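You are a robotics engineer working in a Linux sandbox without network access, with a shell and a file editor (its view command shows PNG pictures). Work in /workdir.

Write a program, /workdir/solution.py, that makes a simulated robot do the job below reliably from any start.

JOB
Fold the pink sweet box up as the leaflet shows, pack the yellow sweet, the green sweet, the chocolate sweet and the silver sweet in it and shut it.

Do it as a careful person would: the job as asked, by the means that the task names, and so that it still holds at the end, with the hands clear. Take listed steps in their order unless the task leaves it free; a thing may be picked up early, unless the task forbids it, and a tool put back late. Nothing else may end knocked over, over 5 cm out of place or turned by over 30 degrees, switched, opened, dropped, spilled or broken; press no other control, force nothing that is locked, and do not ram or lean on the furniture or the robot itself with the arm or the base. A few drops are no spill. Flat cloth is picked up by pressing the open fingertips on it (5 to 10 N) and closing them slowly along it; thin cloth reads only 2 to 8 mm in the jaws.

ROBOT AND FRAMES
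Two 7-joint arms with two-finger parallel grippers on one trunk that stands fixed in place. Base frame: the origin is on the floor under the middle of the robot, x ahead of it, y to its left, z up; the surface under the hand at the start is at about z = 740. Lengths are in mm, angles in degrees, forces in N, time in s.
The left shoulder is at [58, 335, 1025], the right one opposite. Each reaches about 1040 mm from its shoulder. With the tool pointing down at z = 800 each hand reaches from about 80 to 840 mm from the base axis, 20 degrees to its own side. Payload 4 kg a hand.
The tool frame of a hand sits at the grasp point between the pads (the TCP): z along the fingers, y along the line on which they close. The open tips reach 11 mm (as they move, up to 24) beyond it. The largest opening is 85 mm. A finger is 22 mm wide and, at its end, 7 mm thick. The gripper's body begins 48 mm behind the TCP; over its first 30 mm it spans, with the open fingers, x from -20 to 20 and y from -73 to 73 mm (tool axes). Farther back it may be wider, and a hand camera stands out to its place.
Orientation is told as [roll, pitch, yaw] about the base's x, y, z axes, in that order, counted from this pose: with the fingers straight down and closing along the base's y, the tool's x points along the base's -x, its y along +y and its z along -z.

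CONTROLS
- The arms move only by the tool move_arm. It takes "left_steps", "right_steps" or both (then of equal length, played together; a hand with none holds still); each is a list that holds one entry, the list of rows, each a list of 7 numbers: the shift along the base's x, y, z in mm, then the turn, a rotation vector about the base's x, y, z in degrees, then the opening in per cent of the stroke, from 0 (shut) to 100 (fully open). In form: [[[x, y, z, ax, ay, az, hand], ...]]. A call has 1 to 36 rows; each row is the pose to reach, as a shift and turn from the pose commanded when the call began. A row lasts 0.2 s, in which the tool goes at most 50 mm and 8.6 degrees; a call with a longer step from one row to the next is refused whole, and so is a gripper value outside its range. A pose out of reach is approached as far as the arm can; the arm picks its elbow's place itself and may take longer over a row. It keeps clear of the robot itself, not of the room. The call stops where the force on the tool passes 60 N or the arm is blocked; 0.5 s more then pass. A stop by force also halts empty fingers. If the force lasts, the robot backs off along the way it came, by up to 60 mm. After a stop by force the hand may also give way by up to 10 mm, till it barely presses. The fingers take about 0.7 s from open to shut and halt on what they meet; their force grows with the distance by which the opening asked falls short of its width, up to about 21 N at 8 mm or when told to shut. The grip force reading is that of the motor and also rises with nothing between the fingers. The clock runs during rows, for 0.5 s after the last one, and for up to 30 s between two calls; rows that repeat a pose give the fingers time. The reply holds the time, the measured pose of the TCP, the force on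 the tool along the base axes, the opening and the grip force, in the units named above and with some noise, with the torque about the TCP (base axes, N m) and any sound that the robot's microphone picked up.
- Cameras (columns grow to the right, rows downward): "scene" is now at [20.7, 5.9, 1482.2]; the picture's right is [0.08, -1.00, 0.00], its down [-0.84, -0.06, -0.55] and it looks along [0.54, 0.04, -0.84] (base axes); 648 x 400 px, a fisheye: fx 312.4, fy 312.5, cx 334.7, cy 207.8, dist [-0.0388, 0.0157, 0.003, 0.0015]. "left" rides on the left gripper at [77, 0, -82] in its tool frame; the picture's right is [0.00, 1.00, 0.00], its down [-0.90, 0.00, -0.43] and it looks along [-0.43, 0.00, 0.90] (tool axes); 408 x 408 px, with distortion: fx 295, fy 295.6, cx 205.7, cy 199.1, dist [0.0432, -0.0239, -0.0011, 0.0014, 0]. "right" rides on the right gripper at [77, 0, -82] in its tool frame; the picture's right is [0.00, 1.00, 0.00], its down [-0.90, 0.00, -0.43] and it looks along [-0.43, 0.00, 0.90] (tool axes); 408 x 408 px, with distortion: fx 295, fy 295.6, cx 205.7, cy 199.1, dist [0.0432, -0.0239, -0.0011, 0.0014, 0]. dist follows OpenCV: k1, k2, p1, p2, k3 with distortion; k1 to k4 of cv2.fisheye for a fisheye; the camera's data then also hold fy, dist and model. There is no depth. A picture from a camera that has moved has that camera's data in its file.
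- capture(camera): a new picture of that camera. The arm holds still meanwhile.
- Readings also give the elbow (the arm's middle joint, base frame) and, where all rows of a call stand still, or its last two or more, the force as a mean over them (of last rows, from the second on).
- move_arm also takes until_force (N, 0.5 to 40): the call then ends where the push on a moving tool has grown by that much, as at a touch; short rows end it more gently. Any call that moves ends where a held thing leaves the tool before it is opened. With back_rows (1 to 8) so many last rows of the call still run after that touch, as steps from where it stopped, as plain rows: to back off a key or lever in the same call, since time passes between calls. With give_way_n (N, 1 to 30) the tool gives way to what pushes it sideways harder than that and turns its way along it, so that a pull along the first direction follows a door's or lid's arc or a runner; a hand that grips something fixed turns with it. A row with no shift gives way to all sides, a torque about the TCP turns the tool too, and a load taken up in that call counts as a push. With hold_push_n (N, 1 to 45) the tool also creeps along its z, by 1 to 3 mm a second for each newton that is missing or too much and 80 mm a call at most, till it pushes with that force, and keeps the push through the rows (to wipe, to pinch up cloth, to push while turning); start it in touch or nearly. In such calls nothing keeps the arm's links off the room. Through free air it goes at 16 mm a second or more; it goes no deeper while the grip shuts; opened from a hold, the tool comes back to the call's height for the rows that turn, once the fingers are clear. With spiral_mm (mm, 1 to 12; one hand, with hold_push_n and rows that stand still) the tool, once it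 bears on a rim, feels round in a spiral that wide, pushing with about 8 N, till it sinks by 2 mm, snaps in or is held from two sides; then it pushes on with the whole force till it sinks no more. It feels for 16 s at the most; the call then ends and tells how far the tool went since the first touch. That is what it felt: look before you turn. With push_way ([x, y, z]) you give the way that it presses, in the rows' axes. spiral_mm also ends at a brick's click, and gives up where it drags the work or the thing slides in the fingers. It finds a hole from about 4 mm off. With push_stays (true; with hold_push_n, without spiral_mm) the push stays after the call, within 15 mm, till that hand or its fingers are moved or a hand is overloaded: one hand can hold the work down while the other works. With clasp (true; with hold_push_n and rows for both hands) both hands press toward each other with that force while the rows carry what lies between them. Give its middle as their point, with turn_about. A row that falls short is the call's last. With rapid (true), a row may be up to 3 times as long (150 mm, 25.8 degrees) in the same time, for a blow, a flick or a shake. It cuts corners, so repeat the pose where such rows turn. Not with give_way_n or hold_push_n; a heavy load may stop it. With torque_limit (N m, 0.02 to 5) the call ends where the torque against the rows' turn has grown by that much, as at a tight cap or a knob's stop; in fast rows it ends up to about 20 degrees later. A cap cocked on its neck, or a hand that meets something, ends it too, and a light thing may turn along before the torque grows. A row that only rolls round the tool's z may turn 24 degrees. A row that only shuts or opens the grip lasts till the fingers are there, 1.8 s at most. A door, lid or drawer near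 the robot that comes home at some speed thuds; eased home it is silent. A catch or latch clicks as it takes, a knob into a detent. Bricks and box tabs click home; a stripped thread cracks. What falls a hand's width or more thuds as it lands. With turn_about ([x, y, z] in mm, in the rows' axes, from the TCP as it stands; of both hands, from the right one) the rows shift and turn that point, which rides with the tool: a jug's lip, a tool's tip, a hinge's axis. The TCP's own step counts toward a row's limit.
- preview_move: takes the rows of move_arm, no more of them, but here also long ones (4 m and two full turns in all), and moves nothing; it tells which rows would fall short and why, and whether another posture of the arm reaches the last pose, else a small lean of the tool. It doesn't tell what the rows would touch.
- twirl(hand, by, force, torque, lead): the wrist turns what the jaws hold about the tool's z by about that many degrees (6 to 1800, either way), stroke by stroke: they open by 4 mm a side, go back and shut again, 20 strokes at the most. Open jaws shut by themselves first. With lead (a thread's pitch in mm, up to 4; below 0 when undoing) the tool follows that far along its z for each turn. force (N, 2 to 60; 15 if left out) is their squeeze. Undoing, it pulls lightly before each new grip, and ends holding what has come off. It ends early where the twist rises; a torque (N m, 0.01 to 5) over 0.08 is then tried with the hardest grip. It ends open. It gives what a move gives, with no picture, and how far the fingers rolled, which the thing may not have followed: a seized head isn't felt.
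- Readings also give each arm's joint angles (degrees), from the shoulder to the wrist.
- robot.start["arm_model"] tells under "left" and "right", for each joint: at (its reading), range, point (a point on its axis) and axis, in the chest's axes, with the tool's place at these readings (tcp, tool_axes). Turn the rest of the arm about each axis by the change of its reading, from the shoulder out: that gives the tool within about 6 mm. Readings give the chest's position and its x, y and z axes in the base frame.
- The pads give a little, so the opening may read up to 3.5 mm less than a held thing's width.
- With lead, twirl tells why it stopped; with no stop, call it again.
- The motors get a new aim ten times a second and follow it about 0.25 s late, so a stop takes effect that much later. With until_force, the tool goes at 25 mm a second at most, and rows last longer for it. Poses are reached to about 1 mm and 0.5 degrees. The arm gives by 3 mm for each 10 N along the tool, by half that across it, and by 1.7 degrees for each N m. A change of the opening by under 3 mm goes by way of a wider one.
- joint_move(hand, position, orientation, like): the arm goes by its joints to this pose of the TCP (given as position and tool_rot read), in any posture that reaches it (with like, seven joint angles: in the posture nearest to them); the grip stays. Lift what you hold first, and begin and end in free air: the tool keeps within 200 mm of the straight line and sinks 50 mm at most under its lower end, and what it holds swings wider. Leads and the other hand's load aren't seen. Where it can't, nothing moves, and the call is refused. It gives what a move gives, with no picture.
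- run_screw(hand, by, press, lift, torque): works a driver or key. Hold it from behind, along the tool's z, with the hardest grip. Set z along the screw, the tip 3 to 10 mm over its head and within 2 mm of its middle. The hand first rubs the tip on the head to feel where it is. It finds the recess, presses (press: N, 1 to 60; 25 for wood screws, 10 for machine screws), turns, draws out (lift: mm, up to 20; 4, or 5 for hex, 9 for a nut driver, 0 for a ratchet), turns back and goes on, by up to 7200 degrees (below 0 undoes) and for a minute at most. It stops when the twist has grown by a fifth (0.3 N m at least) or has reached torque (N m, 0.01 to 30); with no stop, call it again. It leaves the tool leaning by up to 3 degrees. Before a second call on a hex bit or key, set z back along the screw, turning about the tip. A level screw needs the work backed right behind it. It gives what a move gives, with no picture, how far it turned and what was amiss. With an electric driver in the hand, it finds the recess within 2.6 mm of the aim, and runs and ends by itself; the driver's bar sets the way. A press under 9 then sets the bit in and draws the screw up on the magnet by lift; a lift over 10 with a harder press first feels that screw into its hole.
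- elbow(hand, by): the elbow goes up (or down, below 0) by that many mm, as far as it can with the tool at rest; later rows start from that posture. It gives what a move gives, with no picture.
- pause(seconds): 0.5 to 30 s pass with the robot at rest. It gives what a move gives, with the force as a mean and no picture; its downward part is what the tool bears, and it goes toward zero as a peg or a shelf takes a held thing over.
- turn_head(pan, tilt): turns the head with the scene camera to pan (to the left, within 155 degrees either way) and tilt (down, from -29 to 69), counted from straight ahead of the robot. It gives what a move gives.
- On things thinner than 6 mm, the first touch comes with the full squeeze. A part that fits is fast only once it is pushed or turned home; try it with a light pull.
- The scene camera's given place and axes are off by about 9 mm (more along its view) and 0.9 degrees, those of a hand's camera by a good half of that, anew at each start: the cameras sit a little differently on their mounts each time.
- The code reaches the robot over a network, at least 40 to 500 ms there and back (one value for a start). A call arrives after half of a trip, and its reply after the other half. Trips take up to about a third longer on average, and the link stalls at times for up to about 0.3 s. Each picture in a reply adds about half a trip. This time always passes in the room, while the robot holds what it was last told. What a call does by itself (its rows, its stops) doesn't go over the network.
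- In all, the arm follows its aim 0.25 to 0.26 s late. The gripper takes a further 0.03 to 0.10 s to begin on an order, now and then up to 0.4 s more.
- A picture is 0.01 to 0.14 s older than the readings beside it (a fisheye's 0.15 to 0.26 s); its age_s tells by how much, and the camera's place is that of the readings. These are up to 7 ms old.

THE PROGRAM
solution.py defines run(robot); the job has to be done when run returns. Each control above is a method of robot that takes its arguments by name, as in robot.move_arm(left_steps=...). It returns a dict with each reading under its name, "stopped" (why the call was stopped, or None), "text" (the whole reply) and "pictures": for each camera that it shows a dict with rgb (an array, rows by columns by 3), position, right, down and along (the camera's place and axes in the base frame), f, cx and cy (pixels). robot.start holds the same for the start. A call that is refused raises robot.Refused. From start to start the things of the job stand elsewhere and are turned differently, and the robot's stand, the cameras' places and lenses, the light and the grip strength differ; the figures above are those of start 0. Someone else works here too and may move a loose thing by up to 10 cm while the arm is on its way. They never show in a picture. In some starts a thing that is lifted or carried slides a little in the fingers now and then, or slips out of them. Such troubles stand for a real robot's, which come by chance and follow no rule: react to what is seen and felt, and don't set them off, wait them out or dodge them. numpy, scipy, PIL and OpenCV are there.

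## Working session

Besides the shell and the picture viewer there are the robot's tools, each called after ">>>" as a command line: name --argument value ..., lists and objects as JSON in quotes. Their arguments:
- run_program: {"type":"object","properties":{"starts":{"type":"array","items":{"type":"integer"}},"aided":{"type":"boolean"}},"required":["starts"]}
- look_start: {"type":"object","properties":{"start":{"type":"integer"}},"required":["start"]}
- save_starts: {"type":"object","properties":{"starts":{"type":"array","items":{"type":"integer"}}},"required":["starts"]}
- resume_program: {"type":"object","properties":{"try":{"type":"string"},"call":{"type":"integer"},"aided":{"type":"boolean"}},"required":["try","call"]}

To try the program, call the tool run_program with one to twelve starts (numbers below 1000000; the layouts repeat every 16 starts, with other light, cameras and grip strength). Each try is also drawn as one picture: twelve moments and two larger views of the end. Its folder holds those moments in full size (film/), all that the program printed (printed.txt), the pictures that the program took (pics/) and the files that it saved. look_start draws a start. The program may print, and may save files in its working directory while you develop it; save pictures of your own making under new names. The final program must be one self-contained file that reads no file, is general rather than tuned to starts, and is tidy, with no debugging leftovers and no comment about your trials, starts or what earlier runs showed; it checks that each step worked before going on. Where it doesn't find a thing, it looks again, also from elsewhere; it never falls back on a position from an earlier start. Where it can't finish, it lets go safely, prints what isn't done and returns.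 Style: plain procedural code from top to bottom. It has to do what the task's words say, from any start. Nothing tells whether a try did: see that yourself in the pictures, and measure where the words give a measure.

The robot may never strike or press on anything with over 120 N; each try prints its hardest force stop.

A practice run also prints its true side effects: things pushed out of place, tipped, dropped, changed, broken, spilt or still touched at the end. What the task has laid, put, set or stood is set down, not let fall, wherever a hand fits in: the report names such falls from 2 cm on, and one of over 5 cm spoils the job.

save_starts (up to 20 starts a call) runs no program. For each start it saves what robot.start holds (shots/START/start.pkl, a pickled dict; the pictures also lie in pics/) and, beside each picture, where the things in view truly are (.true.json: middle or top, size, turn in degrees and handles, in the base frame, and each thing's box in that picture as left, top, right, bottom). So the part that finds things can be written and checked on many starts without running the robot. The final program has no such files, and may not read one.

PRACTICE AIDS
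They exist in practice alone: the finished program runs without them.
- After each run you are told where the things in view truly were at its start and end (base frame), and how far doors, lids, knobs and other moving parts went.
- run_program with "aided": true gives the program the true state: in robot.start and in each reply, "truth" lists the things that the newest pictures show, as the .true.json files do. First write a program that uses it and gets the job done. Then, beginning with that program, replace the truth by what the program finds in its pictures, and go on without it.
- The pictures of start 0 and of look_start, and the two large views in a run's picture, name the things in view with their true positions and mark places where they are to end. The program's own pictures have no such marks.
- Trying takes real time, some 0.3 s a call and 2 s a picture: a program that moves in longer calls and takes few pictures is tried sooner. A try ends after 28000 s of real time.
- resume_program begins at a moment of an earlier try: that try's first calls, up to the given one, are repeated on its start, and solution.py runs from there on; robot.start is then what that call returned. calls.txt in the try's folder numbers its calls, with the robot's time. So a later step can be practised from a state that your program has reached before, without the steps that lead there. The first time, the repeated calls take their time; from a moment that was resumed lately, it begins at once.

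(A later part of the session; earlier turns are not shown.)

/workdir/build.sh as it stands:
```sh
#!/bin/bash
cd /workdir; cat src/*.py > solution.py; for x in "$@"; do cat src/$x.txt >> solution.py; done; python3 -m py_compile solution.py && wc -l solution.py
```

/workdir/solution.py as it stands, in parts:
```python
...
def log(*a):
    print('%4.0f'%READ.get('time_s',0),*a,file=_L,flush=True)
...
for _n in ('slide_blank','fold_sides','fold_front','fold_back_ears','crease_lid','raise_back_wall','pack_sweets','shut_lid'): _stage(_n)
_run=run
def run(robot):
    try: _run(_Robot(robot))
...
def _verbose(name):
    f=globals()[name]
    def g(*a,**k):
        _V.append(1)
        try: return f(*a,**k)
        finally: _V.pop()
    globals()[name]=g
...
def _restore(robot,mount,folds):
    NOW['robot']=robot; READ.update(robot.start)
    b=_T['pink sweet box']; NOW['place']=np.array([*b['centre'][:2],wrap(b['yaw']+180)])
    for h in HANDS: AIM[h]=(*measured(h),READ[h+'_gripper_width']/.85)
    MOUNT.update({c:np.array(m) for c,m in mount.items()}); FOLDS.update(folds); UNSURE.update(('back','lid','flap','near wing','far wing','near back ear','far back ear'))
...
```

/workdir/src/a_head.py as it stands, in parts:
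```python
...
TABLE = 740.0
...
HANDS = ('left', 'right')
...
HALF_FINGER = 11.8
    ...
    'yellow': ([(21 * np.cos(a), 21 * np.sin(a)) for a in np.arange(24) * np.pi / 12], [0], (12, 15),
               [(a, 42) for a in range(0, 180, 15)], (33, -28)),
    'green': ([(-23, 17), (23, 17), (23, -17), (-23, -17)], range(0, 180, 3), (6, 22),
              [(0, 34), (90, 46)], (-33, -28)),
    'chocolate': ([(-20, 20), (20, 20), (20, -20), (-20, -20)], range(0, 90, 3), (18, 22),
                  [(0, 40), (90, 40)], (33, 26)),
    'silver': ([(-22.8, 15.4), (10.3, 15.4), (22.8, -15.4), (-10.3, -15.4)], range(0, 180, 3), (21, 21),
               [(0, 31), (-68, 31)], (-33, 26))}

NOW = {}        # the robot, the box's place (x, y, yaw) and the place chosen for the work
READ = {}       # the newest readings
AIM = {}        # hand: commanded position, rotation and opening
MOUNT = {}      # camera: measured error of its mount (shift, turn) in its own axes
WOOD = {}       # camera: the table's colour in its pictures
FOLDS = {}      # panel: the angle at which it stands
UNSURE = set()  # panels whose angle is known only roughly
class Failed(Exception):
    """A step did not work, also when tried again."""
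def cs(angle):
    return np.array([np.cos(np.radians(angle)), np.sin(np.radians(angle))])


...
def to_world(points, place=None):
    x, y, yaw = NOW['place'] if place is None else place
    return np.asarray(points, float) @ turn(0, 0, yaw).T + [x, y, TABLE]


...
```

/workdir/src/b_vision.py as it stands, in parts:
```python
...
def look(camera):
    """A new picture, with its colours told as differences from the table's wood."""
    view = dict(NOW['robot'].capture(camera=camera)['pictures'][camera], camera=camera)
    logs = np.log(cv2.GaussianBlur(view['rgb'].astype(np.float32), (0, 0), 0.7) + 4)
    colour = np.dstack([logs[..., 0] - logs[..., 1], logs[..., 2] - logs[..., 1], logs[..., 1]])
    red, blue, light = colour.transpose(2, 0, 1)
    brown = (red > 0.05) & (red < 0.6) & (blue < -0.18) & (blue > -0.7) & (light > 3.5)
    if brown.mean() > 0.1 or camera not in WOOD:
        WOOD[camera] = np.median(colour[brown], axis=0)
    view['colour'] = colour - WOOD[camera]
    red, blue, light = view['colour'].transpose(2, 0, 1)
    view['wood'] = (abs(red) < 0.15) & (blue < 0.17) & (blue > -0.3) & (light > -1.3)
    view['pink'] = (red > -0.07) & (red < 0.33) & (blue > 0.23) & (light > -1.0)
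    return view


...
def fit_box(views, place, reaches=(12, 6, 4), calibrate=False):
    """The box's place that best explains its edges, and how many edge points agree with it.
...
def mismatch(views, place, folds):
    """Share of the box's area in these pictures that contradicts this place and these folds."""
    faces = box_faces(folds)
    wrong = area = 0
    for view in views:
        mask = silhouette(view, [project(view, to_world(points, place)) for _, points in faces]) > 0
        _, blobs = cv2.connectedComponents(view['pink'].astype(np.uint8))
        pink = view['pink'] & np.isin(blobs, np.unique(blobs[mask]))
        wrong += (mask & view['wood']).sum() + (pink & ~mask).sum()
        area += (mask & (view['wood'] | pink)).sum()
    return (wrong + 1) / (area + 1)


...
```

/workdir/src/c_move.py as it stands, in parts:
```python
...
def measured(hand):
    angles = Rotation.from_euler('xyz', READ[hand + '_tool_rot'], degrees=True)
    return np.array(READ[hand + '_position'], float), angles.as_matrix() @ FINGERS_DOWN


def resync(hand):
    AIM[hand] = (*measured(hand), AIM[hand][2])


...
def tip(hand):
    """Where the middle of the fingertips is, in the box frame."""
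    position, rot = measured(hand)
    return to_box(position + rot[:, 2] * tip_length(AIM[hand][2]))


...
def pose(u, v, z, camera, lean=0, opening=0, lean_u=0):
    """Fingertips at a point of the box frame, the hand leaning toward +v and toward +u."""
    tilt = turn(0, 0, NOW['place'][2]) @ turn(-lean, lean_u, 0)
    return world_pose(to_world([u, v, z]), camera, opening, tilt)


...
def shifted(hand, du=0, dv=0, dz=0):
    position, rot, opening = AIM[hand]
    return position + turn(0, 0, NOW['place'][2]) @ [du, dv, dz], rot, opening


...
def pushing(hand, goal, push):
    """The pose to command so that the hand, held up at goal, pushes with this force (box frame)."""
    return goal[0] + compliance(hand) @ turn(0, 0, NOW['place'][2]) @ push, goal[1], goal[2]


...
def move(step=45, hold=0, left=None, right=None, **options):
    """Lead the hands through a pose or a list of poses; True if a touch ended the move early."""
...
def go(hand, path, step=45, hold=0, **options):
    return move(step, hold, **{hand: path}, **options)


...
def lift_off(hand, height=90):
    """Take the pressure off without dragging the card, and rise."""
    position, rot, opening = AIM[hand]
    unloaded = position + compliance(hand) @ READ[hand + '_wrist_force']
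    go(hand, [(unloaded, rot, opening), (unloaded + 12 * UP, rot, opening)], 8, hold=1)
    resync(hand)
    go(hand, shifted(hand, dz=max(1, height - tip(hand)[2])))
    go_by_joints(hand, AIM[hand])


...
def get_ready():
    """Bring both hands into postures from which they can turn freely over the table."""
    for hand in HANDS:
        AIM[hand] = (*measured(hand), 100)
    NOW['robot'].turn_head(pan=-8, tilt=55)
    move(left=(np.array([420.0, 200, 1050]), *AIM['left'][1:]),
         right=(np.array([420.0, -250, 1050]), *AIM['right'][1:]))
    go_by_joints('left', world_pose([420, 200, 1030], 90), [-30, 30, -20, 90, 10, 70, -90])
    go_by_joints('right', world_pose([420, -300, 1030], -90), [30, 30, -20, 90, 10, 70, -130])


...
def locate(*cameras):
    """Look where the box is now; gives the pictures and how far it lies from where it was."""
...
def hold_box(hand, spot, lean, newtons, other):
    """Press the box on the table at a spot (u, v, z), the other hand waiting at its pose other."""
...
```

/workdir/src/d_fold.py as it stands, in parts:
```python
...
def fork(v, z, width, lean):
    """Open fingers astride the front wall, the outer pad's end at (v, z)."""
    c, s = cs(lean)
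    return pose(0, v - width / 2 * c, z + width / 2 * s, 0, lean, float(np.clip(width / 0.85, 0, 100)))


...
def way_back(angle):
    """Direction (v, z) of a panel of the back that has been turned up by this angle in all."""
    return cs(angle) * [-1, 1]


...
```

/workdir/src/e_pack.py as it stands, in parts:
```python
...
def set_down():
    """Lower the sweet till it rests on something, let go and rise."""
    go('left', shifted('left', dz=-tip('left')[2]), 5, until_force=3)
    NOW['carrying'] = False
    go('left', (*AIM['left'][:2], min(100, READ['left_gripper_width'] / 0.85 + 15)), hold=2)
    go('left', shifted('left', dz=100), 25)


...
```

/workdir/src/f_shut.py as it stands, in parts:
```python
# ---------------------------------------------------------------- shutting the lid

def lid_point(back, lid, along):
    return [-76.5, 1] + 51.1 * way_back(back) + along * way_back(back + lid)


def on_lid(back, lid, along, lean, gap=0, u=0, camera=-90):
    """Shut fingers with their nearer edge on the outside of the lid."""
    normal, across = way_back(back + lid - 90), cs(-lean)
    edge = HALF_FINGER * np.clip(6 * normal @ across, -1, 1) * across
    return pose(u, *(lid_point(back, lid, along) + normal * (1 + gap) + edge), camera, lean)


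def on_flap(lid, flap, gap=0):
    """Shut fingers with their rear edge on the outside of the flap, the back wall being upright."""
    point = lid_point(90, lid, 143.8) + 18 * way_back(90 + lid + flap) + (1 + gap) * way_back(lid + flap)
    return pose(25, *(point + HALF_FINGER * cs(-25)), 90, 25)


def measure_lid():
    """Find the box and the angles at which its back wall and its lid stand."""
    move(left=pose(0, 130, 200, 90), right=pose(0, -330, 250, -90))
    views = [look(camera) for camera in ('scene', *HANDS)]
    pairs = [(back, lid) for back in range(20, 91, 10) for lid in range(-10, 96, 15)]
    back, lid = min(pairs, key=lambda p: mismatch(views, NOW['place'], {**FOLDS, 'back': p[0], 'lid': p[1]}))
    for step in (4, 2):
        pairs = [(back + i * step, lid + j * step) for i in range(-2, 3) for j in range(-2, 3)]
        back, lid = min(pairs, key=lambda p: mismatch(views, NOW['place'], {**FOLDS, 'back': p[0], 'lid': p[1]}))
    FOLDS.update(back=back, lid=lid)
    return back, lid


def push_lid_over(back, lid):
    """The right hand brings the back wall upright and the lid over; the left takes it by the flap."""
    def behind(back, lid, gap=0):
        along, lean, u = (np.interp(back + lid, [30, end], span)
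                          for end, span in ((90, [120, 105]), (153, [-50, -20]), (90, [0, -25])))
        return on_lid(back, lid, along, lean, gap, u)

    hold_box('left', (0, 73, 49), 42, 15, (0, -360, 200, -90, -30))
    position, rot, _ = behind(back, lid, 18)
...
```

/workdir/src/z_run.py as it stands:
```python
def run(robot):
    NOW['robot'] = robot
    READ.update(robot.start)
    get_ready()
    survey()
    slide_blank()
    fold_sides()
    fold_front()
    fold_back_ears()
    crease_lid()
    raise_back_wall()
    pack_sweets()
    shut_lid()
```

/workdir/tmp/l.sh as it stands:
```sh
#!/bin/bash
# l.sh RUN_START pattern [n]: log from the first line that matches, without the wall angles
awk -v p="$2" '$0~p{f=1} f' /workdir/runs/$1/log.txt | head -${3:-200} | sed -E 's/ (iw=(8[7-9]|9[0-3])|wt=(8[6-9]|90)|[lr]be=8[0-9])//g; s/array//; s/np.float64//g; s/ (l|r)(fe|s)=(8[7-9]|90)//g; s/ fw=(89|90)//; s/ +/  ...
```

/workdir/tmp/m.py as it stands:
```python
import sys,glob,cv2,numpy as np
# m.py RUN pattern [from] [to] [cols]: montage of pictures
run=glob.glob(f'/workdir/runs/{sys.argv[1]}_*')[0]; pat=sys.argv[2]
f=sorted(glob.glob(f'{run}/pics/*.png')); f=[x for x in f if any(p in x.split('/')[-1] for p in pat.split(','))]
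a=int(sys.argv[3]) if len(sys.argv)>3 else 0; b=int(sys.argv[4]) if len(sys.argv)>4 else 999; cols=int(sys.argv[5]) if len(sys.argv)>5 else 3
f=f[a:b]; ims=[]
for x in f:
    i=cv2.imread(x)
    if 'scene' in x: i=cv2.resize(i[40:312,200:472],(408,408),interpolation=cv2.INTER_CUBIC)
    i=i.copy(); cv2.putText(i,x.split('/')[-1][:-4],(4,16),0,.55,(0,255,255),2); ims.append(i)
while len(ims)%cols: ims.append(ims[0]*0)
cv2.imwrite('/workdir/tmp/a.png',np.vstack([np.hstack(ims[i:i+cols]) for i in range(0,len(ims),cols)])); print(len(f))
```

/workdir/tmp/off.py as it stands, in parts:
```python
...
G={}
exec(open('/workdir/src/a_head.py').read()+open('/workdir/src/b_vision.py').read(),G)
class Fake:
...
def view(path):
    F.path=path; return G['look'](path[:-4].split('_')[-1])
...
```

```bash
cd /workdir && ls runs/062_start7 runs/062_start7/film runs/062_start7/pics | head -120; ls dev tmp start0/pics
```

```text
runs/062_start7:
calls.txt
film
film.png
log.txt
pics
printed.txt
solution.py

runs/062_start7/film:
00_0s.png
01_54s.png
02_80s.png
03_123s.png
04_177s.png
05_251s.png
06_314s.png
07_432s.png
08_509s.png
09_582s.png
10_621s.png
11_649s.png

runs/062_start7/pics:
253_right.json
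253_right.png
254_scene.json
254_scene.png
255_right.json
255_right.png
257_left.json
257_left.png
258_scene.json
258_scene.png
260_left.json
260_left.png
263_left.json
263_left.png
266_left.json
266_left.png
269_left.json
269_left.png
275_scene.json
275_scene.png
276_left.json
276_left.png
282_left.json
282_left.png
284_left.json
284_left.png
285_scene.json
285_scene.png
287_left.json
287_left.png
290_left.json
290_left.png
295_scene.json
295_scene.png
296_left.json
296_left.png
302_left.json
302_left.png
304_left.json
304_left.png
305_scene.json
305_scene.png
307_left.json
307_left.png
310_left.json
310_left.png
315_scene.json
315_scene.png
316_left.json
316_left.png
322_left.json
322_left.png
324_left.json
324_left.png
325_scene.json
325_scene.png
327_left.json
327_left.png
330_left.json
330_left.png
335_scene.json
335_scene.png
336_left.json
336_left.png
342_left.json
342_left.png
344_left.json
344_left.png
346_scene.json
346_scene.png
347_left.json
347_left.png
348_right.json
348_right.png
350_scene.json
350_scene.png
351_left.json
351_left.png
355_scene.json
355_scene.png
356_left.json
356_left.png
357_right.json
357_right.png
381_scene.json
381_scene.png
382_left.json
382_left.png
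383_right.json
383_right.png
384_scene.json
384_scene.png
dev:
e1.py
lib0.py
roll1.py
seq1.py
seq2.py
seq3.py

start0/pics:
000_left.json
000_left.png
000_right.json
000_right.png
000_scene.json
000_scene.png

tmp:
a.png
cls.py
col.py
l.sh
m.py
m0.png
m1.png
mont.py
off.py
t1.py
t2.py
t3.py
t4.py
viz.py
z.py
```

```bash
cd /workdir && tail -32 runs/050_start13/printed.txt | cut -c1-260; ls runs/050_start13; cat shots/7/pics/000_scene.true.json | head -c 3500
```

```text
   ! ['heard: click, click']
front done  | fw=90 iw=96 lbe=81 lfe=90 ls=90 rbe=81 rfe=90 rs=90 wt=84 | box 472 -126 -178 t0
  edge at 39.1 of 42.5 z 0.1 N 12.1 Fz 1.0 base 0.2 [  87.5 -225. ]
  unclamp [0. 0.] [1.4 0.8 0.1]
end  | lbe=81 lf=53 rbe=81 | box 472 -126 -178 t0
clamp [ 0.3  1.  25.2] [1. 0.] [0.4 0.2 0.8]
  unclamp [-1.  1.] [ 1.  -2.1  3. ]
clamp [ 0.8  4.7 14.3] [0. 0.] [ 0.5 -3.5  4.6]
over b,l=90 60 r tip [-22.9   5.6 102.3] F [-0.7 -0.2  1.1] | bw=90 llw=94 l=60 lf=52 rlw=90 | box 472 -128 -178 t0
left on b,l=89 61 l tip [ 27.   77.3 107.8] F [0.7 0.5 0.6] | r tip [-22.4   5.8 101.7] F [1.  0.2 0.6] | bw=90 llw=94 l=61 lf=56 rlw=90 | box 472 -128 -178 t0
backstop b,l=90 60 l tip [ 27.   77.6 107.9] F [0.8 1.1 2.1] | r tip [  0.4 -89.1  29.4] F [ 0.4 -2.2  0.7] | bw=90 llw=94 l=60 lf=61 rlw=90 | box 471 -127 -179 t0
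folded b,l=90 67 l tip [25.  70.9 82.5] F [0.7 4.7 2.6] | r tip [ -2.2 -87.7  31. ] F [-0.7 -3.4  1.5] | bw=89 llw=94 l=67 lf=101 rlw=90 | box 469 -125 -179 t0
gap 136.0650625272673
gap 138.2986826730974
gap 139.24455161499517
set b,l=90 67 l tip [24.  74.5 82.5] F [0.  2.8 1.2] | r tip [ -1.8 -87.2  30.7] F [-0.9 -3.3 -0.2] | bw=89 llw=94 l=67 lf=94 rlw=90 | box 469 -125 -178 t0
entry b,l=90 74 l tip [24.2 76.1 67. ] F [0.8 2.4 1.6] | r tip [ -1.6 -87.5  30.6] F [-0.5 -2.9  0.1] | bw=89 llw=94 l=74 lf=97 rlw=90 | box 469 -125 -179 t0
landed b,l=90 79 l tip [24.6 77.8 53.6] F [0.9 2.  0.9] | r tip [ -2.7 -87.6  30.7] F [-0.1 -1.1 -0.3] | bw=89 llw=94 l=79 lf=96 rlw=90 | box 469 -125 -179 t0
easing b,l=88 81 l tip [23.5 81.4 53.2] F [ 0.1 -0.   1.4] | r tip [ -2.7 -87.4  30.8] F [0.3 0.2 0.3] | bw=86 llw=94 l=81 lf=93 rlw=90 | box 468 -122 -179 t0
off b,l=88 81 l tip [ 25.  100.4  60.8] F [-0.  -0.2  0.2] | r tip [ -2.7 -87.4  30.7] F [ 0.1 -1.   0.6] | bw=86 llw=94 l=81 lf=93 rlw=90 | box 468 -122 -179 t0
above b,l=88 81 r tip [ -2.7 -87.4  30.7] F [0.1 0.2 0.2] | bw=86 llw=94 l=81 lf=93 rlw=90 | box 468 -122 -179 t0
pressed b,l=90 95 l tip [-1.  40.5 51. ] F [-0.   1.6  1.1] | r tip [ -2.7 -87.4  30.8] F [ 0.3 -0.4 -0.1] | bw=88 llw=93 l=95 lf=83 rlw=90 | box 468 -121 -179 t0
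right away b,l=90 95 l tip [-0.7 39.9 51.1] F [0.3 0.9 0.1] | llw=93 l=95 lf=83 rlw=90 | box 468 -121 -179 t0
free b,l=90 95 r tip [  -1.6 -147.3  150.9] F [-0.5  0.5 -0.7] | bw=88 llw=93 l=95 lf=83 rlw=90 | box 468 -121 -179 t0
wait b,l=90 95 r tip [  -1.6 -147.3  150.9] F [-0.5  0.5 -0.7] | bw=88 llw=93 l=95 lf=83 rlw=90 | box 468 -121 -179 t0
wait b,l=90 95 r tip [  -1.6 -147.3  150.9] F [-0.5  0.5 -0.7] | bw=88 llw=93 l=95 lf=83 rlw=90 | box 468 -121 -179 t0
calls.txt
film
film.png
pics
printed.txt
solution.py
{"time_s": 0.0, "things": [{"name": "pink sweet box", "centre": [405.0, -164.0, 741.0], "size": [183.0, 153.0, 3.0], "yaw": -171.0, "tilt": 0, "foot_top_z": [740.0, 743.0], "box": [318, 237, 396, 311]}, {"name": "yellow sweet", "centre": [500.0, 163.0, 753.0], "size": [42.0, 42.0, 18.0], "yaw": 57.0, "tilt": 0, "foot_top_z": [744.0, 762.0], "box": [226, 253, 242, 269]}, {"name": "pink sweet box inside", "top": [405.0, -166.0, 743.0], "size": [156.0, 116.0], "yaw": -171.0}, {"name": "green sweet", "centre": [540.0, 225.0, 753.0], "size": [46.0, 34.0, 18.0], "yaw": 57.0, "tilt": 0, "foot_top_z": [744.0, 762.0], "box": [204, 244, 223, 260]}, {"name": "chocolate sweet", "centre": [438.0, 204.0, 753.0], "size": [40.0, 40.0, 18.0], "yaw": 57.0, "tilt": 0, "foot_top_z": [744.0, 762.0], "box": [211, 272, 232, 292]}, {"name": "silver sweet", "centre": [478.0, 266.0, 752.0], "size": [55.0, 37.0, 17.0], "yaw": 57.0, "tilt": 0, "foot_top_z": [744.0, 761.0], "box": [193, 265, 209, 280]}, {"name": "pink sweet box front wall", "centre": [390.0, -63.0, 741.0], "moves": "turns", "axis": [0.99, 0.15, 0.0], "pivot": [394.0, -89.0, 741.0], "now": -0.0, "shut_open": [90.0, 0.0], "box": [300, 253, 342, 317]}, {"name": "pink sweet box left front ear", "centre": [505.0, -45.0, 741.0],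 "handles": [[492.0, -24.0, 741.0]], "moves": "turns", "axis": [0.99, 0.15, 0.0], "pivot": [510.0, -74.0, 741.0], "now": -0.0, "shut_open": [90.0, 0.0], "box": [295, 240, 318, 259]}, {"name": "pink sweet box left side", "centre": [521.0, -147.0, 741.0], "moves": "turns", "axis": [0.15, -0.99, 0.0], "pivot": [496.0, -150.0, 741.0], "now": 0.0, "shut_open": [90.0, 0.0], "box": [312, 224, 365, 253]}, {"name": "sweets tray", "centre": [489.0, 214.0, 746.0], "size": [160.0, 160.0, 12.0], "yaw": 57.0, "tilt": 0, "foot_top_z": [740.0, 752.0], "box": [182, 237, 255, 302]}, {"name": "pink sweet box wall top", "centre": [385.0, -35.0, 741.0], "moves": "turns", "axis": [0.99, 0.15, 0.0], "pivot": [386.0, -38.0, 741.0], "now": -0.0, "shut_open": [90.0, 0.0], "box": [299, 260, 323, 317]}, {"name": "pink sweet box inner wall", "centre": [381.0, -7.0, 741.0], "handles": [[378.0, 10.0, 741.0]], "moves": "turns", "axis": [0.99, 0.15, 0.0], "pivot": [385.0, -31.0, 741.0], "now": -0.0, "shut_open": [90.0, 0.0], "box": [281, 260, 320, 322]}, {"name": "sweet box leaflet", "centre": [676.0, -214.0, 873.0], "size": [420.0, 193.0, 265.0], "yaw": -85.0, "tilt": 0, "foot_top_z": [740.0, 1005.0], "box": [270, 109, 419, 235]}, {"name": "pink sweet box back wall", "centre": [421.0, -265.0, 741.0], "moves": "turns", "axis": [-0.99, -0.15, 0.0], "pivot": [417.0, -240.0, 741.0], "now": -0.0, "shut_open": [90.0, 0.0], "box": [366, 231, 412, 290]}, {"name": "pink sweet box left back ear", "centre": [536.0, -247.0, 741.0], "handles": [[529.0, -270.0, 741.0]], "moves": "turns", "axis": [-0.99, -0.15, 0.0], "pivot": [533.0, -219.0, 741.0], "now": 0.0, "shut_open": [90.0, 0.0], "box": [360, 222, 383, 237]}, {"name": "pink sweet box right front ear", "centre": [274.0, -81.0, 741.0], "handles": [[275.0, -58.0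, 741.0]], "moves": "turns", "axis": [0.99, 0.15, 0.0], "pivot": [278.0, -110.0, 741.0], "now": -0.0, "shut_open": [90.0, 0.0], "box": [321, 311, 351, 331]}]}
```

View /workdir/runs/050_start13/film.png

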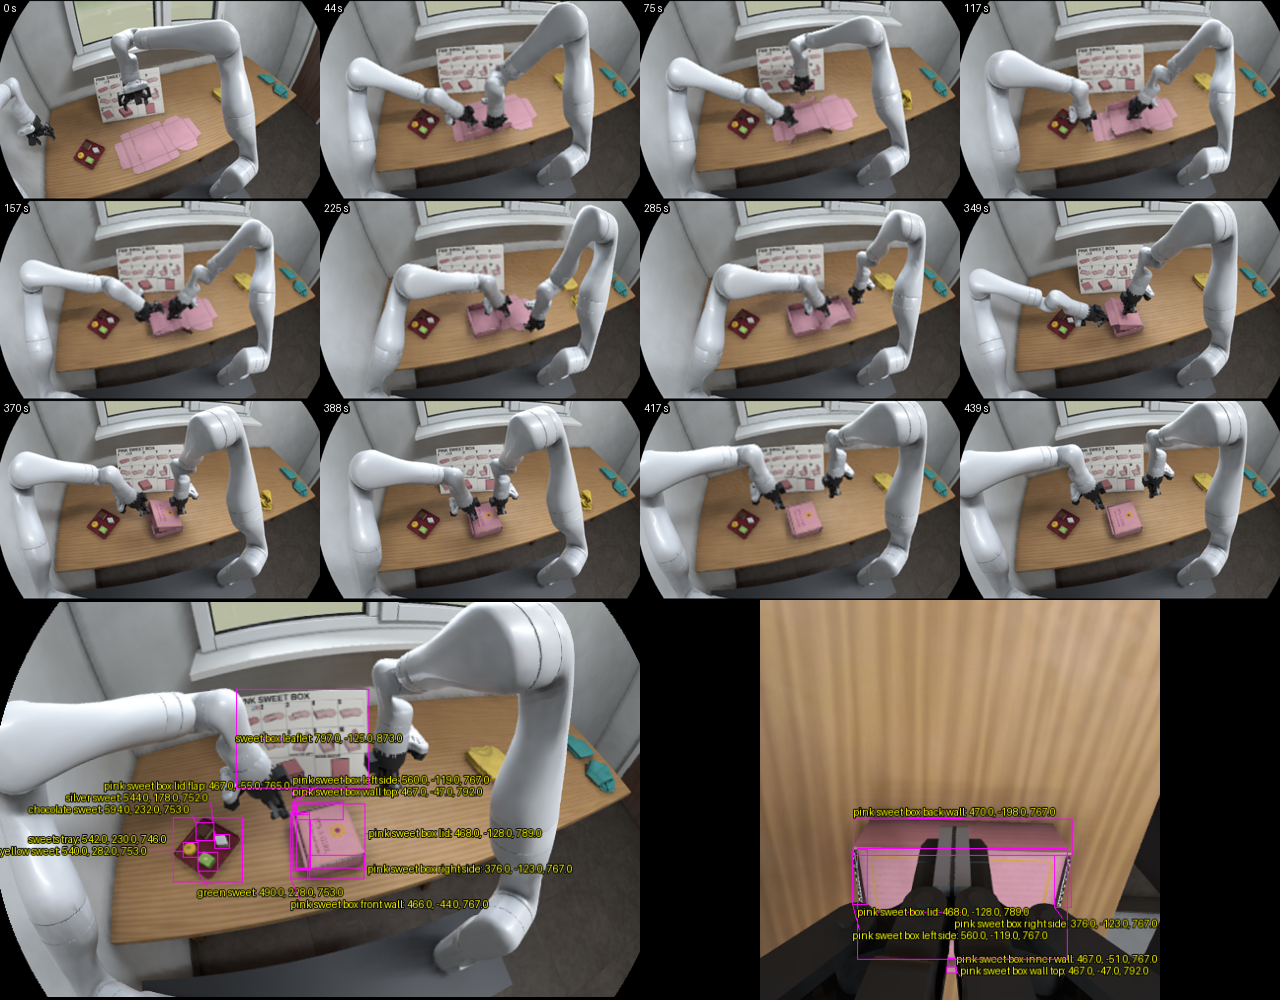

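```bash
cd /workdir
python3 - <<'E'
import re
p='src/f_shut.py'
open(p,'w').write('''# ---------------------------------------------------------------- shutting the lid

def lid_point(back, lid, along):
    return [-76.5, 1] + 51.1 * way_back(back) + along * way_back(back + lid)


def on_lid(back, lid, gap=0):
    """Shut right fingers with their nearer edge on the outside of the lid."""
    along, lean, u = (np.interp(back + lid, [30, end], span)
                      for end, span in ((90, [120, 105]), (153, [-50, -25]), (90, [0, -40])))
    normal, across = way_back(back + lid - 90), cs(-lean)
    edge = HALF_FINGER * np.clip(6 * normal @ across, -1, 1) * across
    return pose(u, *(lid_point(back, lid, along) + normal * (1 + gap) + edge), -90, lean)


def on_flap(lid, flap, gap=0):
    """Open left fingers with the outer pad's end on the flap, the back wall being upright."""
    point = lid_point(90, lid, 143.8) + 18 * way_back(90 + lid + flap) + (1 + gap) * way_back(lid + flap)
    return fork(*point, 40, 20)


def measure_lid():
    """Find the box and the angles at which its back wall and its lid stand."""
    move(left=pose(0, 130, 200, 90, 0, 100), right=pose(0, -320, 230, -90, -20, 100))
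    views = [look(camera) for camera in ('scene', *HANDS)]

    def folds(pair):
        return {**FOLDS, 'back': pair[0], 'lid': pair[1], 'flap': 56 if sum(pair) < 160 else 268 - sum(pair)}

    pairs = [(back, lid) for back in range(18, 67, 6) for lid in range(-4, 65, 8)]
    pairs += [(88, lid) for lid in range(74, 95, 4)]
    for _ in range(2):
        NOW['place'] = fit_box(views, NOW['place'], (30, 12, 6))[0]
        FOLDS.update(folds(min(pairs, key=lambda pair: mismatch(views, NOW['place'], folds(pair)))))
    return FOLDS['back'], FOLDS['lid'], mismatch(views, NOW['place'], FOLDS)


def push_lid_over(back, lid):
    """The right hand brings the back wall upright and the lid over; the left takes it by the flap."""
    hold_box('left', (0, 73, 49), 42, 15, (0, -360, 200, -90, -30))
    position, rot, _ = on_lid(back, lid, 18)
    go('right', [(position - 90 * rot[:, 2], rot, 0), (position, rot, 0), on_lid(back, lid)], 25)
    go('right', [on_lid(b, lid) for b in np.arange(back, 90, 5)]
       + [on_lid(90, a) for a in (*np.arange(lid, 63, 4), 63)], hold=1)
    lift_off('left', 130)
    go('left', [fork(165, 150, 40, 20), on_flap(62, 52, 35), on_flap(62, 53, 8)], 25)
    go('left', on_flap(62, 54), 4, hold=1)


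def tuck_flap():
    """With the right hand behind the back wall, bend the flap and guide it in behind the front wall."""
    go('right', [on_lid(90, 63, 25), pose(0, -115, 130, -90, -10), pose(0, -115, 30, -90, -10),
                 pose(0, -100, 30, -90)], 25)
    go('right', pose(0, -90, 30, -90), 5, hold=1)
    flaps = np.arange(58, 99, 4)
    move(left=[pushing('left', on_flap(np.interp(a, [54, 102], [62, 69]), a), [0, *way_back(66 + a) * (50 - a) / 9])
               for a in flaps],
         right=[pushing('right', AIM['right'], [0, (a - 54) / 10, 0]) for a in flaps], hold=1)
    for _ in range(4):
        pad = tip('left')[1:] + READ['left_gripper_width'] / 2 * cs(-20)
        back = tip('right')[1] + HALF_FINGER
        if abs(pad[0] - back - 140) < 0.7:
            break
        go('left', shifted('left', dv=0.9 * (140 + back - pad[0])), hold=2)
    go('left', shifted('left', dv=0.8, dz=72 - pad[1]), 3, hold=1)
    go('left', shifted('left', dv=1.5, dz=-10), 3, hold=1)
    NOW['place'] = np.r_[to_world([0, back + 77.5, 0])[:2], NOW['place'][2]]


def press_lid():
    """The outer finger passes in front of the box while the inner one presses the lid home."""
    go('left', [fork(78, 59, 40, 20), fork(83, 54, 40, 20)], 3, hold=1)
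    go('left', fork(84, 32, 40, 20), 3, hold=2)
    go('right', [shifted('right', dv=-20), shifted('right', dv=-60, dz=130)], 20)
    go('left', shifted('left', dv=3, dz=20), 2)
    go('left', shifted('left', dv=60, dz=100))


def shut_lid():
    for _ in range(4):
        back, lid, wrong = measure_lid()
        if back > 80 and lid > 84 and wrong < 0.15:
            return
        push_lid_over(back, lid)
        tuck_flap()
        press_lid()
    raise Failed('the lid did not stay shut')


''')
p='src/c_move.py'; s=open(p).read()
s=s.replace('''    """Take the pressure off without dragging the card, and rise."""''','''    """Take the pressure off without dragging the card, and draw the hand back to this height."""''')
s=s.replace('''    go(hand, shifted(hand, dz=max(1, height - tip(hand)[2])))
''','''    go(hand, (AIM[hand][0] + rot[:, 2] / rot[2, 2] * max(1, height - tip(hand)[2]), rot, opening))
''')
open(p,'w').write(s)
p='src/b_vision.py'; s=open(p).read()
s=s.replace('''        _, blobs = cv2.connectedComponents(view['pink'].astype(np.uint8))
        pink = view['pink'] & np.isin(blobs, np.unique(blobs[mask]))
''','''        touched = np.bincount(view['blobs'][mask], minlength=view['blobs'].max() + 1) > 0
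        pink = view['pink'] & touched[view['blobs']]
''')
s=s.replace('''(light > -1.0)
    return view''','''(light > -1.0)
    view['blobs'] = cv2.connectedComponents(view['pink'].astype(np.uint8))[1]
    return view''')
open(p,'w').write(s)
p='src/a_head.py'; s=open(p).read()
s=s.replace("range(0, 180, 3), (6, 22)","range(0, 180, 3), (16, 22)")
open(p,'w').write(s)
E
cat > src/x2.txt <<'E'
for _n in ('push_lid_over','tuck_flap','press_lid','set_down'): _verbose(_n)
def _exp(robot):
    _restore(robot,{'left': [5.1, 2.5, -2.2, -0.2, -0.3, 0.1], 'right': [-4.4, -7.9, 6.2, -0.3, 0.5, -0.1], 'scene': [-0.2, -7.9, 8.0, -0.4, 0.7, 0.1]},_TUB)
    locate('left')
    log(measure_lid()); push_lid_over(FOLDS['back'],FOLDS['lid']); tuck_flap(); press_lid(); log(measure_lid())
_run=_exp
E
./build.sh debug x2; cat tmp/off.py
```

```text
1133 solution.py
import json,glob,pickle,time,sys,cv2,numpy as np
np.set_printoptions(suppress=True,precision=1,linewidth=200)
G={}
exec(open('/workdir/src/a_head.py').read()+open('/workdir/src/b_vision.py').read(),G)
class Fake:
    def capture(s,camera):
        c=json.load(open(s.path[:-4]+'.json')); c={k:(np.array(v,float) if isinstance(v,list) else v) for k,v in c.items()}
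        c['rgb']=cv2.imread(s.path)[:,:,::-1].copy(); return {'pictures':{camera:c}}
F=G['NOW']['robot']=Fake()
def view(path):
    F.path=path; return G['look'](path[:-4].split('_')[-1])
def truth(i):
    T={}
    for f in glob.glob(f'/workdir/shots/{i}/pics/*.true.json'):
        t=json.load(open(f)); t=t['things'] if isinstance(t,dict) else t
        for x in t: T[x['name']]=x
    return T
def draw(v,place,folds=None,scale=1):
    im=cv2.resize(v['rgb'][:,:,::-1],None,fx=scale,fy=scale,interpolation=cv2.INTER_CUBIC).copy()
    for k,p in G['box_faces'](folds or G['FOLDS'])[1::2]:
        q=(G['project'](v,G['to_world'](p,place))+.5)*scale-.5
        cv2.polylines(im,[np.clip(q*8,-1e5,1e5).astype(np.int32)],True,(255,0,0),1,cv2.LINE_AA,3)
    return im
```

>>> resume_program --try "062_start7" --call 304 --aided true

```text
start 7: the program ran to its end; ended at 652 s after 39 calls; force stops 0; side effects: none; picture: runs/063_start7/film.png
truly, at the start (base frame, mm): pink sweet box middle [405.0, -164.0, 741.0], turned -171.0 degrees; yellow sweet middle [500.0, 163.0, 753.0], turned 57.0 degrees; pink sweet box inside top [405.0, -166.0, 743.0], turned -171.0 degrees; green sweet middle [540.0, 225.0, 753.0], turned 57.0 degrees; chocolate sweet middle [438.0, 204.0, 753.0], turned 57.0 degrees; silver sweet middle [478.0, 266.0, 752.0], turned 57.0 degrees; pink sweet box front wall middle [390.0, -63.0, 741.0], turned to -0.0 degrees (shut 90.0, open 0.0); pink sweet box left front ear middle [505.0, -45.0, 741.0], turned to -0.0 degrees (shut 90.0, open 0.0); pink sweet box left side middle [521.0, -147.0, 741.0], turned to 0.0 degrees (shut 90.0, open 0.0); sweets tray middle [489.0, 214.0, 746.0], turned 57.0 degrees; pink sweet box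 wall top middle [385.0, -35.0, 741.0], turned to -0.0 degrees (shut 90.0, open 0.0); pink sweet box inner wall middle [381.0, -7.0, 741.0], turned to -0.0 degrees (shut 90.0, open 0.0); sweet box leaflet middle [676.0, -214.0, 873.0], turned -85.0 degrees; pink sweet box back wall middle [421.0, -265.0, 741.0], turned to -0.0 degrees (shut 90.0, open 0.0); pink sweet box left back ear middle [536.0, -247.0, 741.0], turned to 0.0 degrees (shut 90.0, open 0.0); pink sweet box right front ear middle [274.0, -81.0, 741.0], turned to -0.0 degrees (shut 90.0, open 0.0)
truly, at the end (base frame, mm): pink sweet box wall top middle [361.0, -122.0, 792.0], turned to 90.8 degrees (shut 90.0, open 0.0); pink sweet box front wall middle [361.0, -118.0, 767.0], turned to 89.5 degrees (shut 90.0, open 0.0); pink sweet box inner wall middle [361.0, -125.0, 767.0], turned to 89.7 degrees (shut 90.0, open 0.0); pink sweet box lid flap middle [361.0, -129.0, 765.0], turned to 83.7 degrees (shut 90.0, open 0.0); pink sweet box lid middle [361.0, -202.0, 789.0], turned to 94.6 degrees (shut 90.0, open 0.0); pink sweet box left lid wing middle [447.0, -201.0, 770.0], turned to 93.2 degrees (shut 90.0, open 0.0); pink sweet box right side middle [269.0, -194.0, 767.0], turned to 89.7 degrees (shut 90.0, open 0.0); pink sweet box left side middle [452.0, -196.0, 767.0], turned to 89.7 degrees (shut 90.0, open 0.0); pink sweet box back wall middle [360.0, -273.0, 767.0], turned to 87.9 degrees (shut 90.0, open 0.0); sweet box leaflet middle [676.0, -214.0, 873.0], turned -85.0 degrees; sweets tray middle [487.0, 216.0, 746.0], turned 57.0 degrees; folded yellow baby t-shirt middle [520.0, -855.0, 770.0], turned -89.0 degrees; folded yellow baby t-shirt middle [528.0, -852.0, 750.0], turned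 -91.0 degrees
truly, parts that move: pink sweet box front wall turns from 90 (shut) to 0 (open) degrees: -0 at the start, -0 to 90.5 on the way, 89.5 at the end; pink sweet box left front ear turns from 90 (shut) to 0 (open) degrees: -0 at the start, -0 to 90.7 on the way, 89.6 at the end; pink sweet box left side turns from 90 (shut) to 0 (open) degrees: 0 at the start, 0 to 89.7 on the way, 89.7 at the end; pink sweet box wall top turns from 90 (shut) to 0 (open) degrees: -0 at the start, -0 to 90.8 on the way, 90.8 at the end; pink sweet box inner wall turns from 90 (shut) to 0 (open) degrees: -0 at the start, -0 to 91.9 on the way, 89.7 at the end; pink sweet box back wall turns from 90 (shut) to 0 (open) degrees: -0 at the start, -0 to 90.5 on the way, 87.9 at the end; pink sweet box left back ear turns from 90 (shut) to 0 (open) degrees: 0 at the start, 0 to 92.4 on the way, 89.5 at the end; pink sweet box right front ear turns from 90 (shut) to 0 (open) degrees: -0 at the start, -0 to 90.7 on the way, 89.6 at the end
```

```bash
cd /workdir && tmp/l.sh 063_start7 "locate" 70 220; ls runs/063_start7/pics | grep png; python3 tmp/m.py 063 scene,left,right 0 99 4
```

```text
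 572 locate 2 ('left',) moved 0.9 err [0. 0. 0.3] mis [0.04, 0.05]
 576 lid (18, 12, (0.046984480996189945)) llw=94 lf=51 rlw=90 [0.1 0.5 0.2]
 576 (18, 12, (0.046984480996189945))
 586 . 7 l tip [-1.4 75.2 99.4] F [-0.4 0.1 0.1] w0.2 | r tip [-1. -360.8 198.8] F [-0.1 -0.1 -0.5] w0.0 lf=51 
 586 locate 9 ('left',) moved 1.3 err [0.1 -0.4 0. ] mis [0.04, 0.05]
 589 . 10 l tip [-0.6 74.5 66.6] F [0.9 -0.4 -1.3] w0.2 lf=51 
 590 . 11 l tip [1.1 73.9 56.1] F [0.4 1.9 0.7] w0.2 lf=51 STOP
 592 . 12 l tip [0.9 77.3 52.1] F [0.1 3.6 13.8] w0.2 lfe=91 lf=51 rfe=91 
 592 press True l tip [0.9 77.3 52.1] F [0.1 3.6 13.8]
 592 locate 15 ('left', 'right') moved 2.1 err [-0.4 0.5 0.7] mis [0.04, 0.05, 0.2]
 597 . 16 r tip [-1.7 -236.6 66.1] F [-0.4 -0.3 -0.1] w0.0 lfe=91 llw=94 l=3 lf=51 rfe=91 rlw=90 
 604 . 17 r tip [-41.6 14.5 98.5] F [-0.2 -0. 1.6] w0.0 lfe=91 l=63 lf=51 rbe=90 rfe=91 rlw=90 
 605 . 18 l tip [2. 79.7 62.6] F [-0.8 -0.9 0.3] w0.2 l=63 lf=51 rbe=90 rlw=90 
 607 . 19 l tip [2.4 139.8 132. ] F [-0.4 0.4 0. ] w0.2 bw=90 l=63 lf=51 rbe=90 rlw=90 
 612 . 21 l tip [-0.9 51.1 125.7] F [-0.6 -0.6 -0.9] w39.8 bw=90 l=63 lf=51 rbe=90 rlw=90 
 614 . 22 l tip [0.1 47.3 120.1] F [0.7 0.1 -0.4] w39.8 llw=94 l=63 lf=51 rbe=90 rlw=90 
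 617 . 23 r tip [-0.4 -101.2 29.3] F [-0.5 1. -0.5] w0.0 bw=90 lbe=90 llw=94 l=63 lf=51 rbe=90 rlw=90 
 618 . 24 r tip [-1.5 -89.9 29. ] F [-0.5 0.2 -1. ] w0.0 bw=90 lbe=90 llw=94 l=63 lf=51 rbe=90 rlw=90 
 622 . 25 l tip [-0.3 43.4 94.9] F [-0.9 4.8 1.3] w41.1 | r tip [-0.8 -90.4 29.4] F [-1.2 -4.3 0.5] w0.0 bw=89 lbe=90 l=70 lf=89 rbe=90 
 623 . 26 l tip [-0.6 42.7 94.6] F [1.2 4.8 2.6] w41.1 bw=90 lbe=90 l=70 lf=92 rbe=90 
 625 . 27 l tip [-0.7 43.5 78.9] F [0.1 5.3 0.7] w41.1 bw=90 lbe=90 l=76 lf=100 rbe=90 
 627 . 28 l tip [-0.5 44.4 69. ] F [0.2 5.1 0.6] w41.1 bw=90 lbe=90 l=80 lf=101 rbe=90 
 630 . 29 l tip [0.2 64.2 63.1] F [-0.5 -1.5 2.7] w40.3 bw=87 l=85 lf=92 
 633 . 30 l tip [1.7 67.9 42.2] F [1.4 6.2 7. ] w47.8 bw=90 lbe=92 l=92 lf=86 rbe=92 wt=91 
 633 ! call 31 move_arm ['stopped in row 4 (left hand): the held thing left the tool; the commanded pose is now the measured one']
 636 . 32 r tip [-1. -147.5 159.8] F [0.7 -0.2 0.2] w0.0 llw=93 l=95 lf=84 rlw=90 wt=91 
 639 . 33 l tip [1.1 66.4 61.7] F [0.1 -0.3 -0.2] w40.2 llw=93 l=95 lf=84 rlw=90 wt=91 
 641 . 34 l tip [0.4 125.8 162.8] F [0.8 -0.5 0.6] w40.2 bw=88 lbe=90 l=95 lf=84 rbe=90 wt=91 
 644 lid (88, 90, (0.060161467693050454)) bw=88 llw=93 l=95 lf=84 wt=91 [0.6 1.6 0.6]
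 644 (88, 90, (0.060161467693050454))
 644 END bw=88 llw=93 l=95 lf=84 wt=91 [0.6 1.6 0.6]
350_scene.png
351_left.png
353_scene.png
354_left.png
355_right.png
357_scene.png
358_left.png
362_scene.png
363_left.png
364_right.png
386_scene.png
387_left.png
388_right.png
389_scene.png
14
```

View /workdir/tmp/a.png

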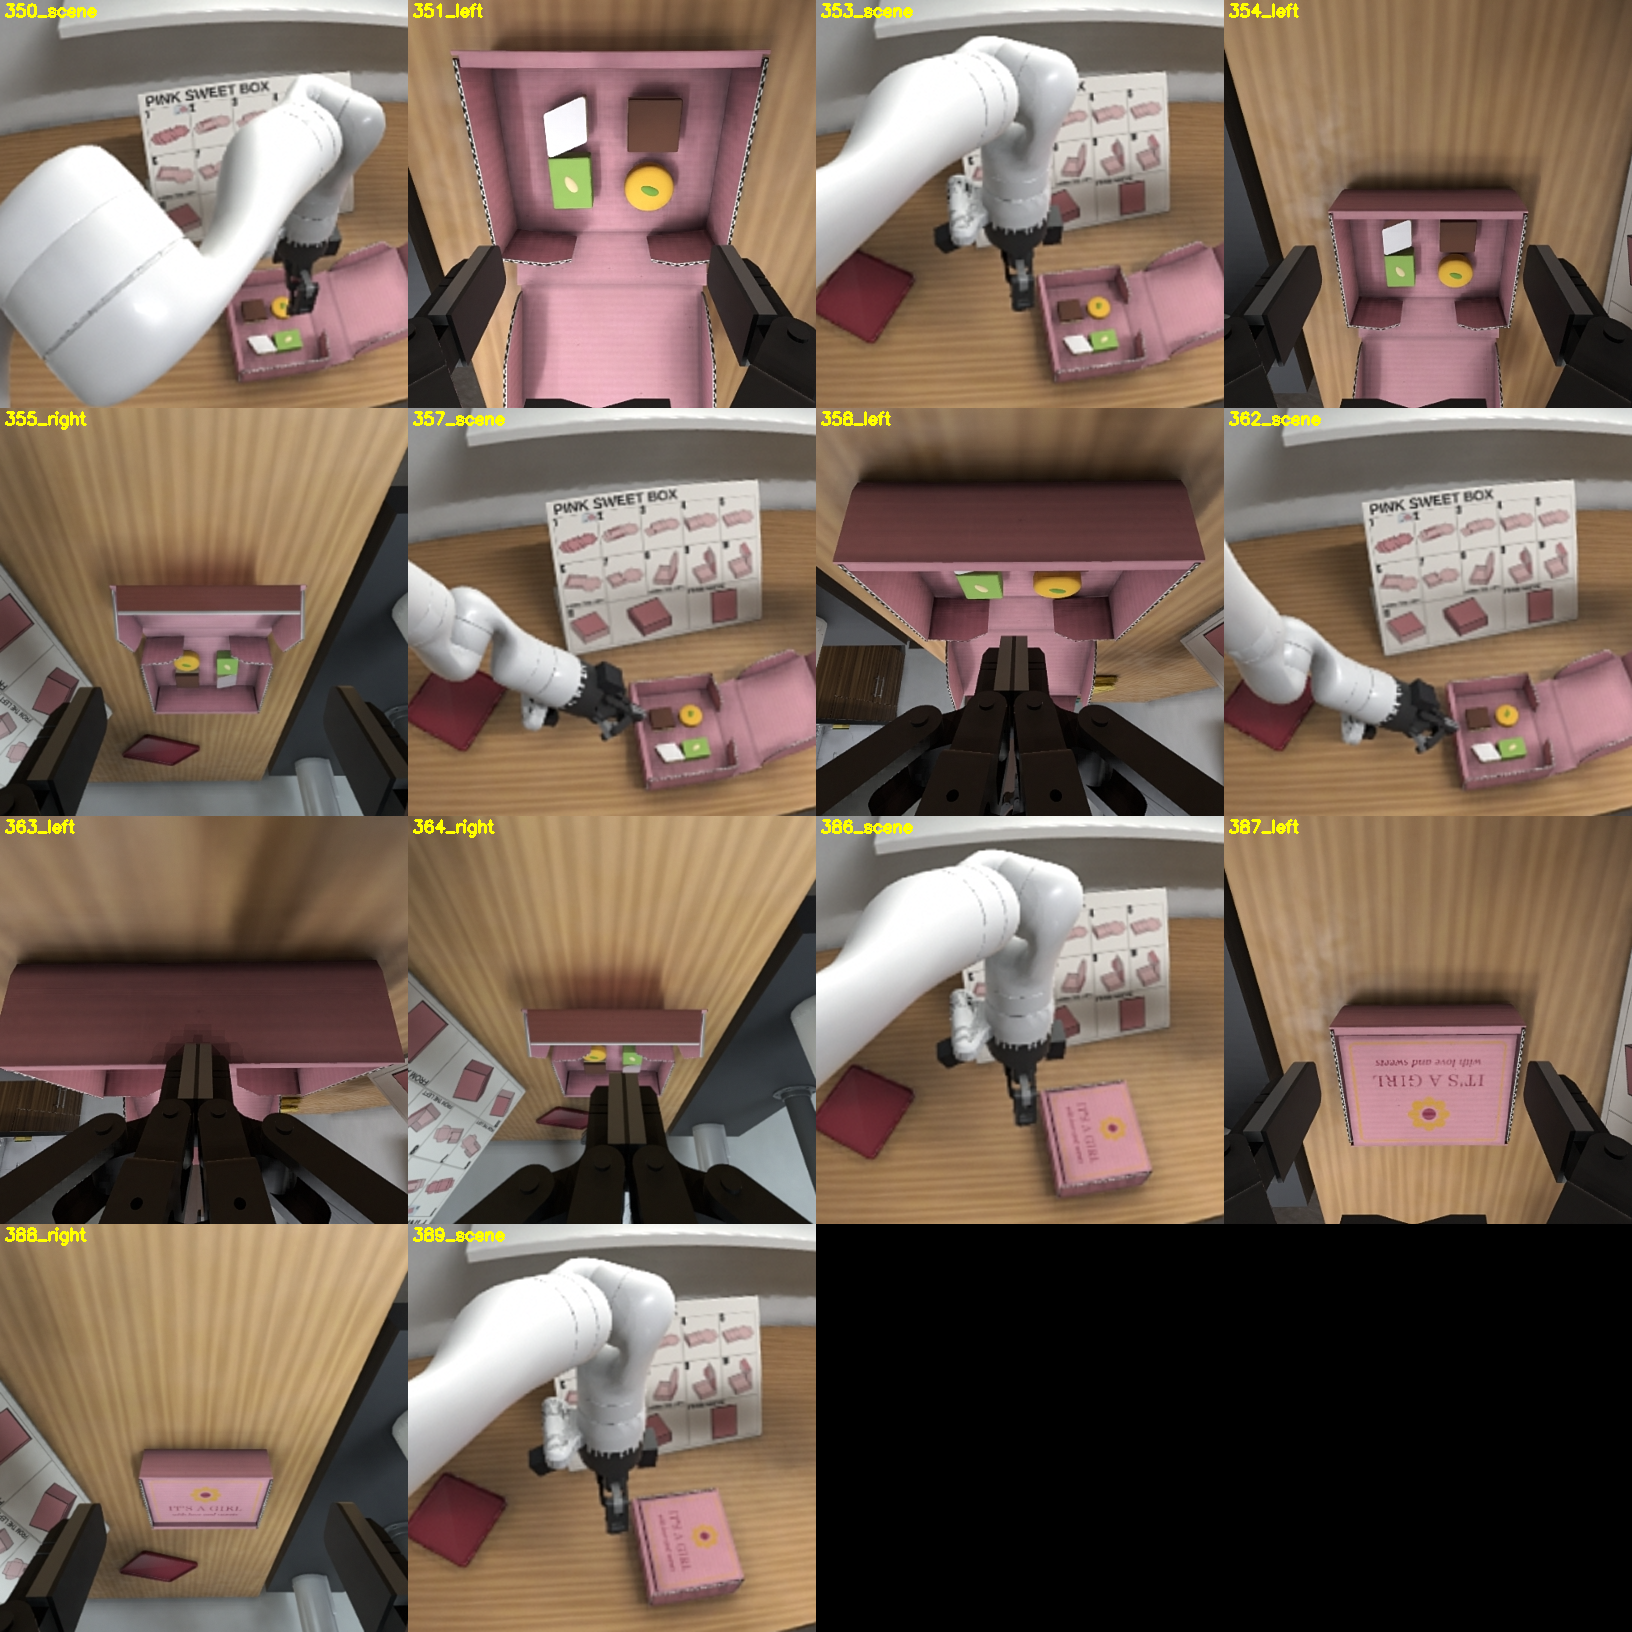

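```bash
cd /workdir
python3 - <<'E'
p='src/f_shut.py'; s=open(p).read()
s=s.replace("fork(84, 32, 40, 20)","fork(84, 36, 40, 20)")
open(p,'w').write(s)
p='src/a_head.py'; s=open(p).read()
s=s.replace("(33, -28))","(33, -31))").replace("(-33, -28))","(-33, -30))").replace("[(0, 40), (90, 40)], (33, 26))","[(0, 40), (90, 40)], (-33, 27))").replace("[(0, 31), (-68, 31)], (-33, 26))","[(0, 31), (-68, 31)], (33, 26))")
open(p,'w').write(s)
open('src/z_run.py','w').write('''# ---------------------------------------------------------------- the job

def let_go():
    """Set down what is carried, free what is pinched and draw both hands back."""
    for hand in HANDS:
        try:
            resync(hand)
            if hand == 'left' and NOW.get('carrying'):
                set_down()
            if READ[hand + '_gripper_width'] > AIM[hand][2] * 0.85 + 1:
                go(hand, (*AIM[hand][:2], min(100, READ[hand + '_gripper_width'] / 0.85 + 15)), hold=2)
            position, rot, opening = AIM[hand]
            if position[2] < TABLE + 200:
                go(hand, (position - 120 * rot[:, 2], rot, opening), 15)
        except (Failed, NOW['robot'].Refused) as trouble:
            print('The %s hand could not be drawn back: %s.' % (hand, trouble))


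def run(robot):
    for state in (NOW, READ, AIM, MOUNT, WOOD, FOLDS, UNSURE):
        state.clear()
    NOW['robot'] = robot
    READ.update(robot.start)
    for hand in HANDS:
        AIM[hand] = (*measured(hand), 100)
    stages = [('finding the box', [get_ready, survey, slide_blank]),
              ('folding it up', [fold_sides, fold_front, fold_back_ears, crease_lid, raise_back_wall]),
              ('packing the sweets', [pack_sweets]),
              ('shutting the lid', [shut_lid])]
    while stages:
        try:
            for step in stages[0][1]:
                step()
        except (Failed, robot.Refused) as trouble:
            let_go()
            print('Stopped, as %s. Not done: %s.' % (trouble, ', '.join(name for name, _ in stages)))
            return
        del stages[0]
    print('The box is folded, packed and shut.')
''')
p='src/c_move.py'; s=open(p).read()
s=s.replace('''    for hand in HANDS:
        AIM[hand] = (*measured(hand), 100)
    NOW['robot'].turn_head(pan=-8''','''    NOW['robot'].turn_head(pan=-8''')
open(p,'w').write(s)
p='src/debug.txt'; s=open(p).read()
s=s.replace("_run=run\n","_lg=let_go\ndef let_go():\n    import traceback; log('FAILED',traceback.format_exc()[-700:]); _lg()\n_run=run\n")
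open(p,'w').write(s)
E
grep -n "33" src/a_head.py; echo "for _n in ('tuck_flap','press_lid'): _verbose(_n)" > src/x1.txt; ./build.sh debug x1
```

```text
14:SHOULDERS = {'left': np.array([60, 335, 1025]), 'right': np.array([60, -335, 1025])}
23:               [(a, 42) for a in range(0, 180, 15)], (33, -31)),
25:              [(0, 34), (90, 46)], (-33, -30)),
27:                  [(0, 40), (90, 40)], (-33, 27)),
29:               [(0, 31), (-68, 31)], (33, 26))}
1155 solution.py
```

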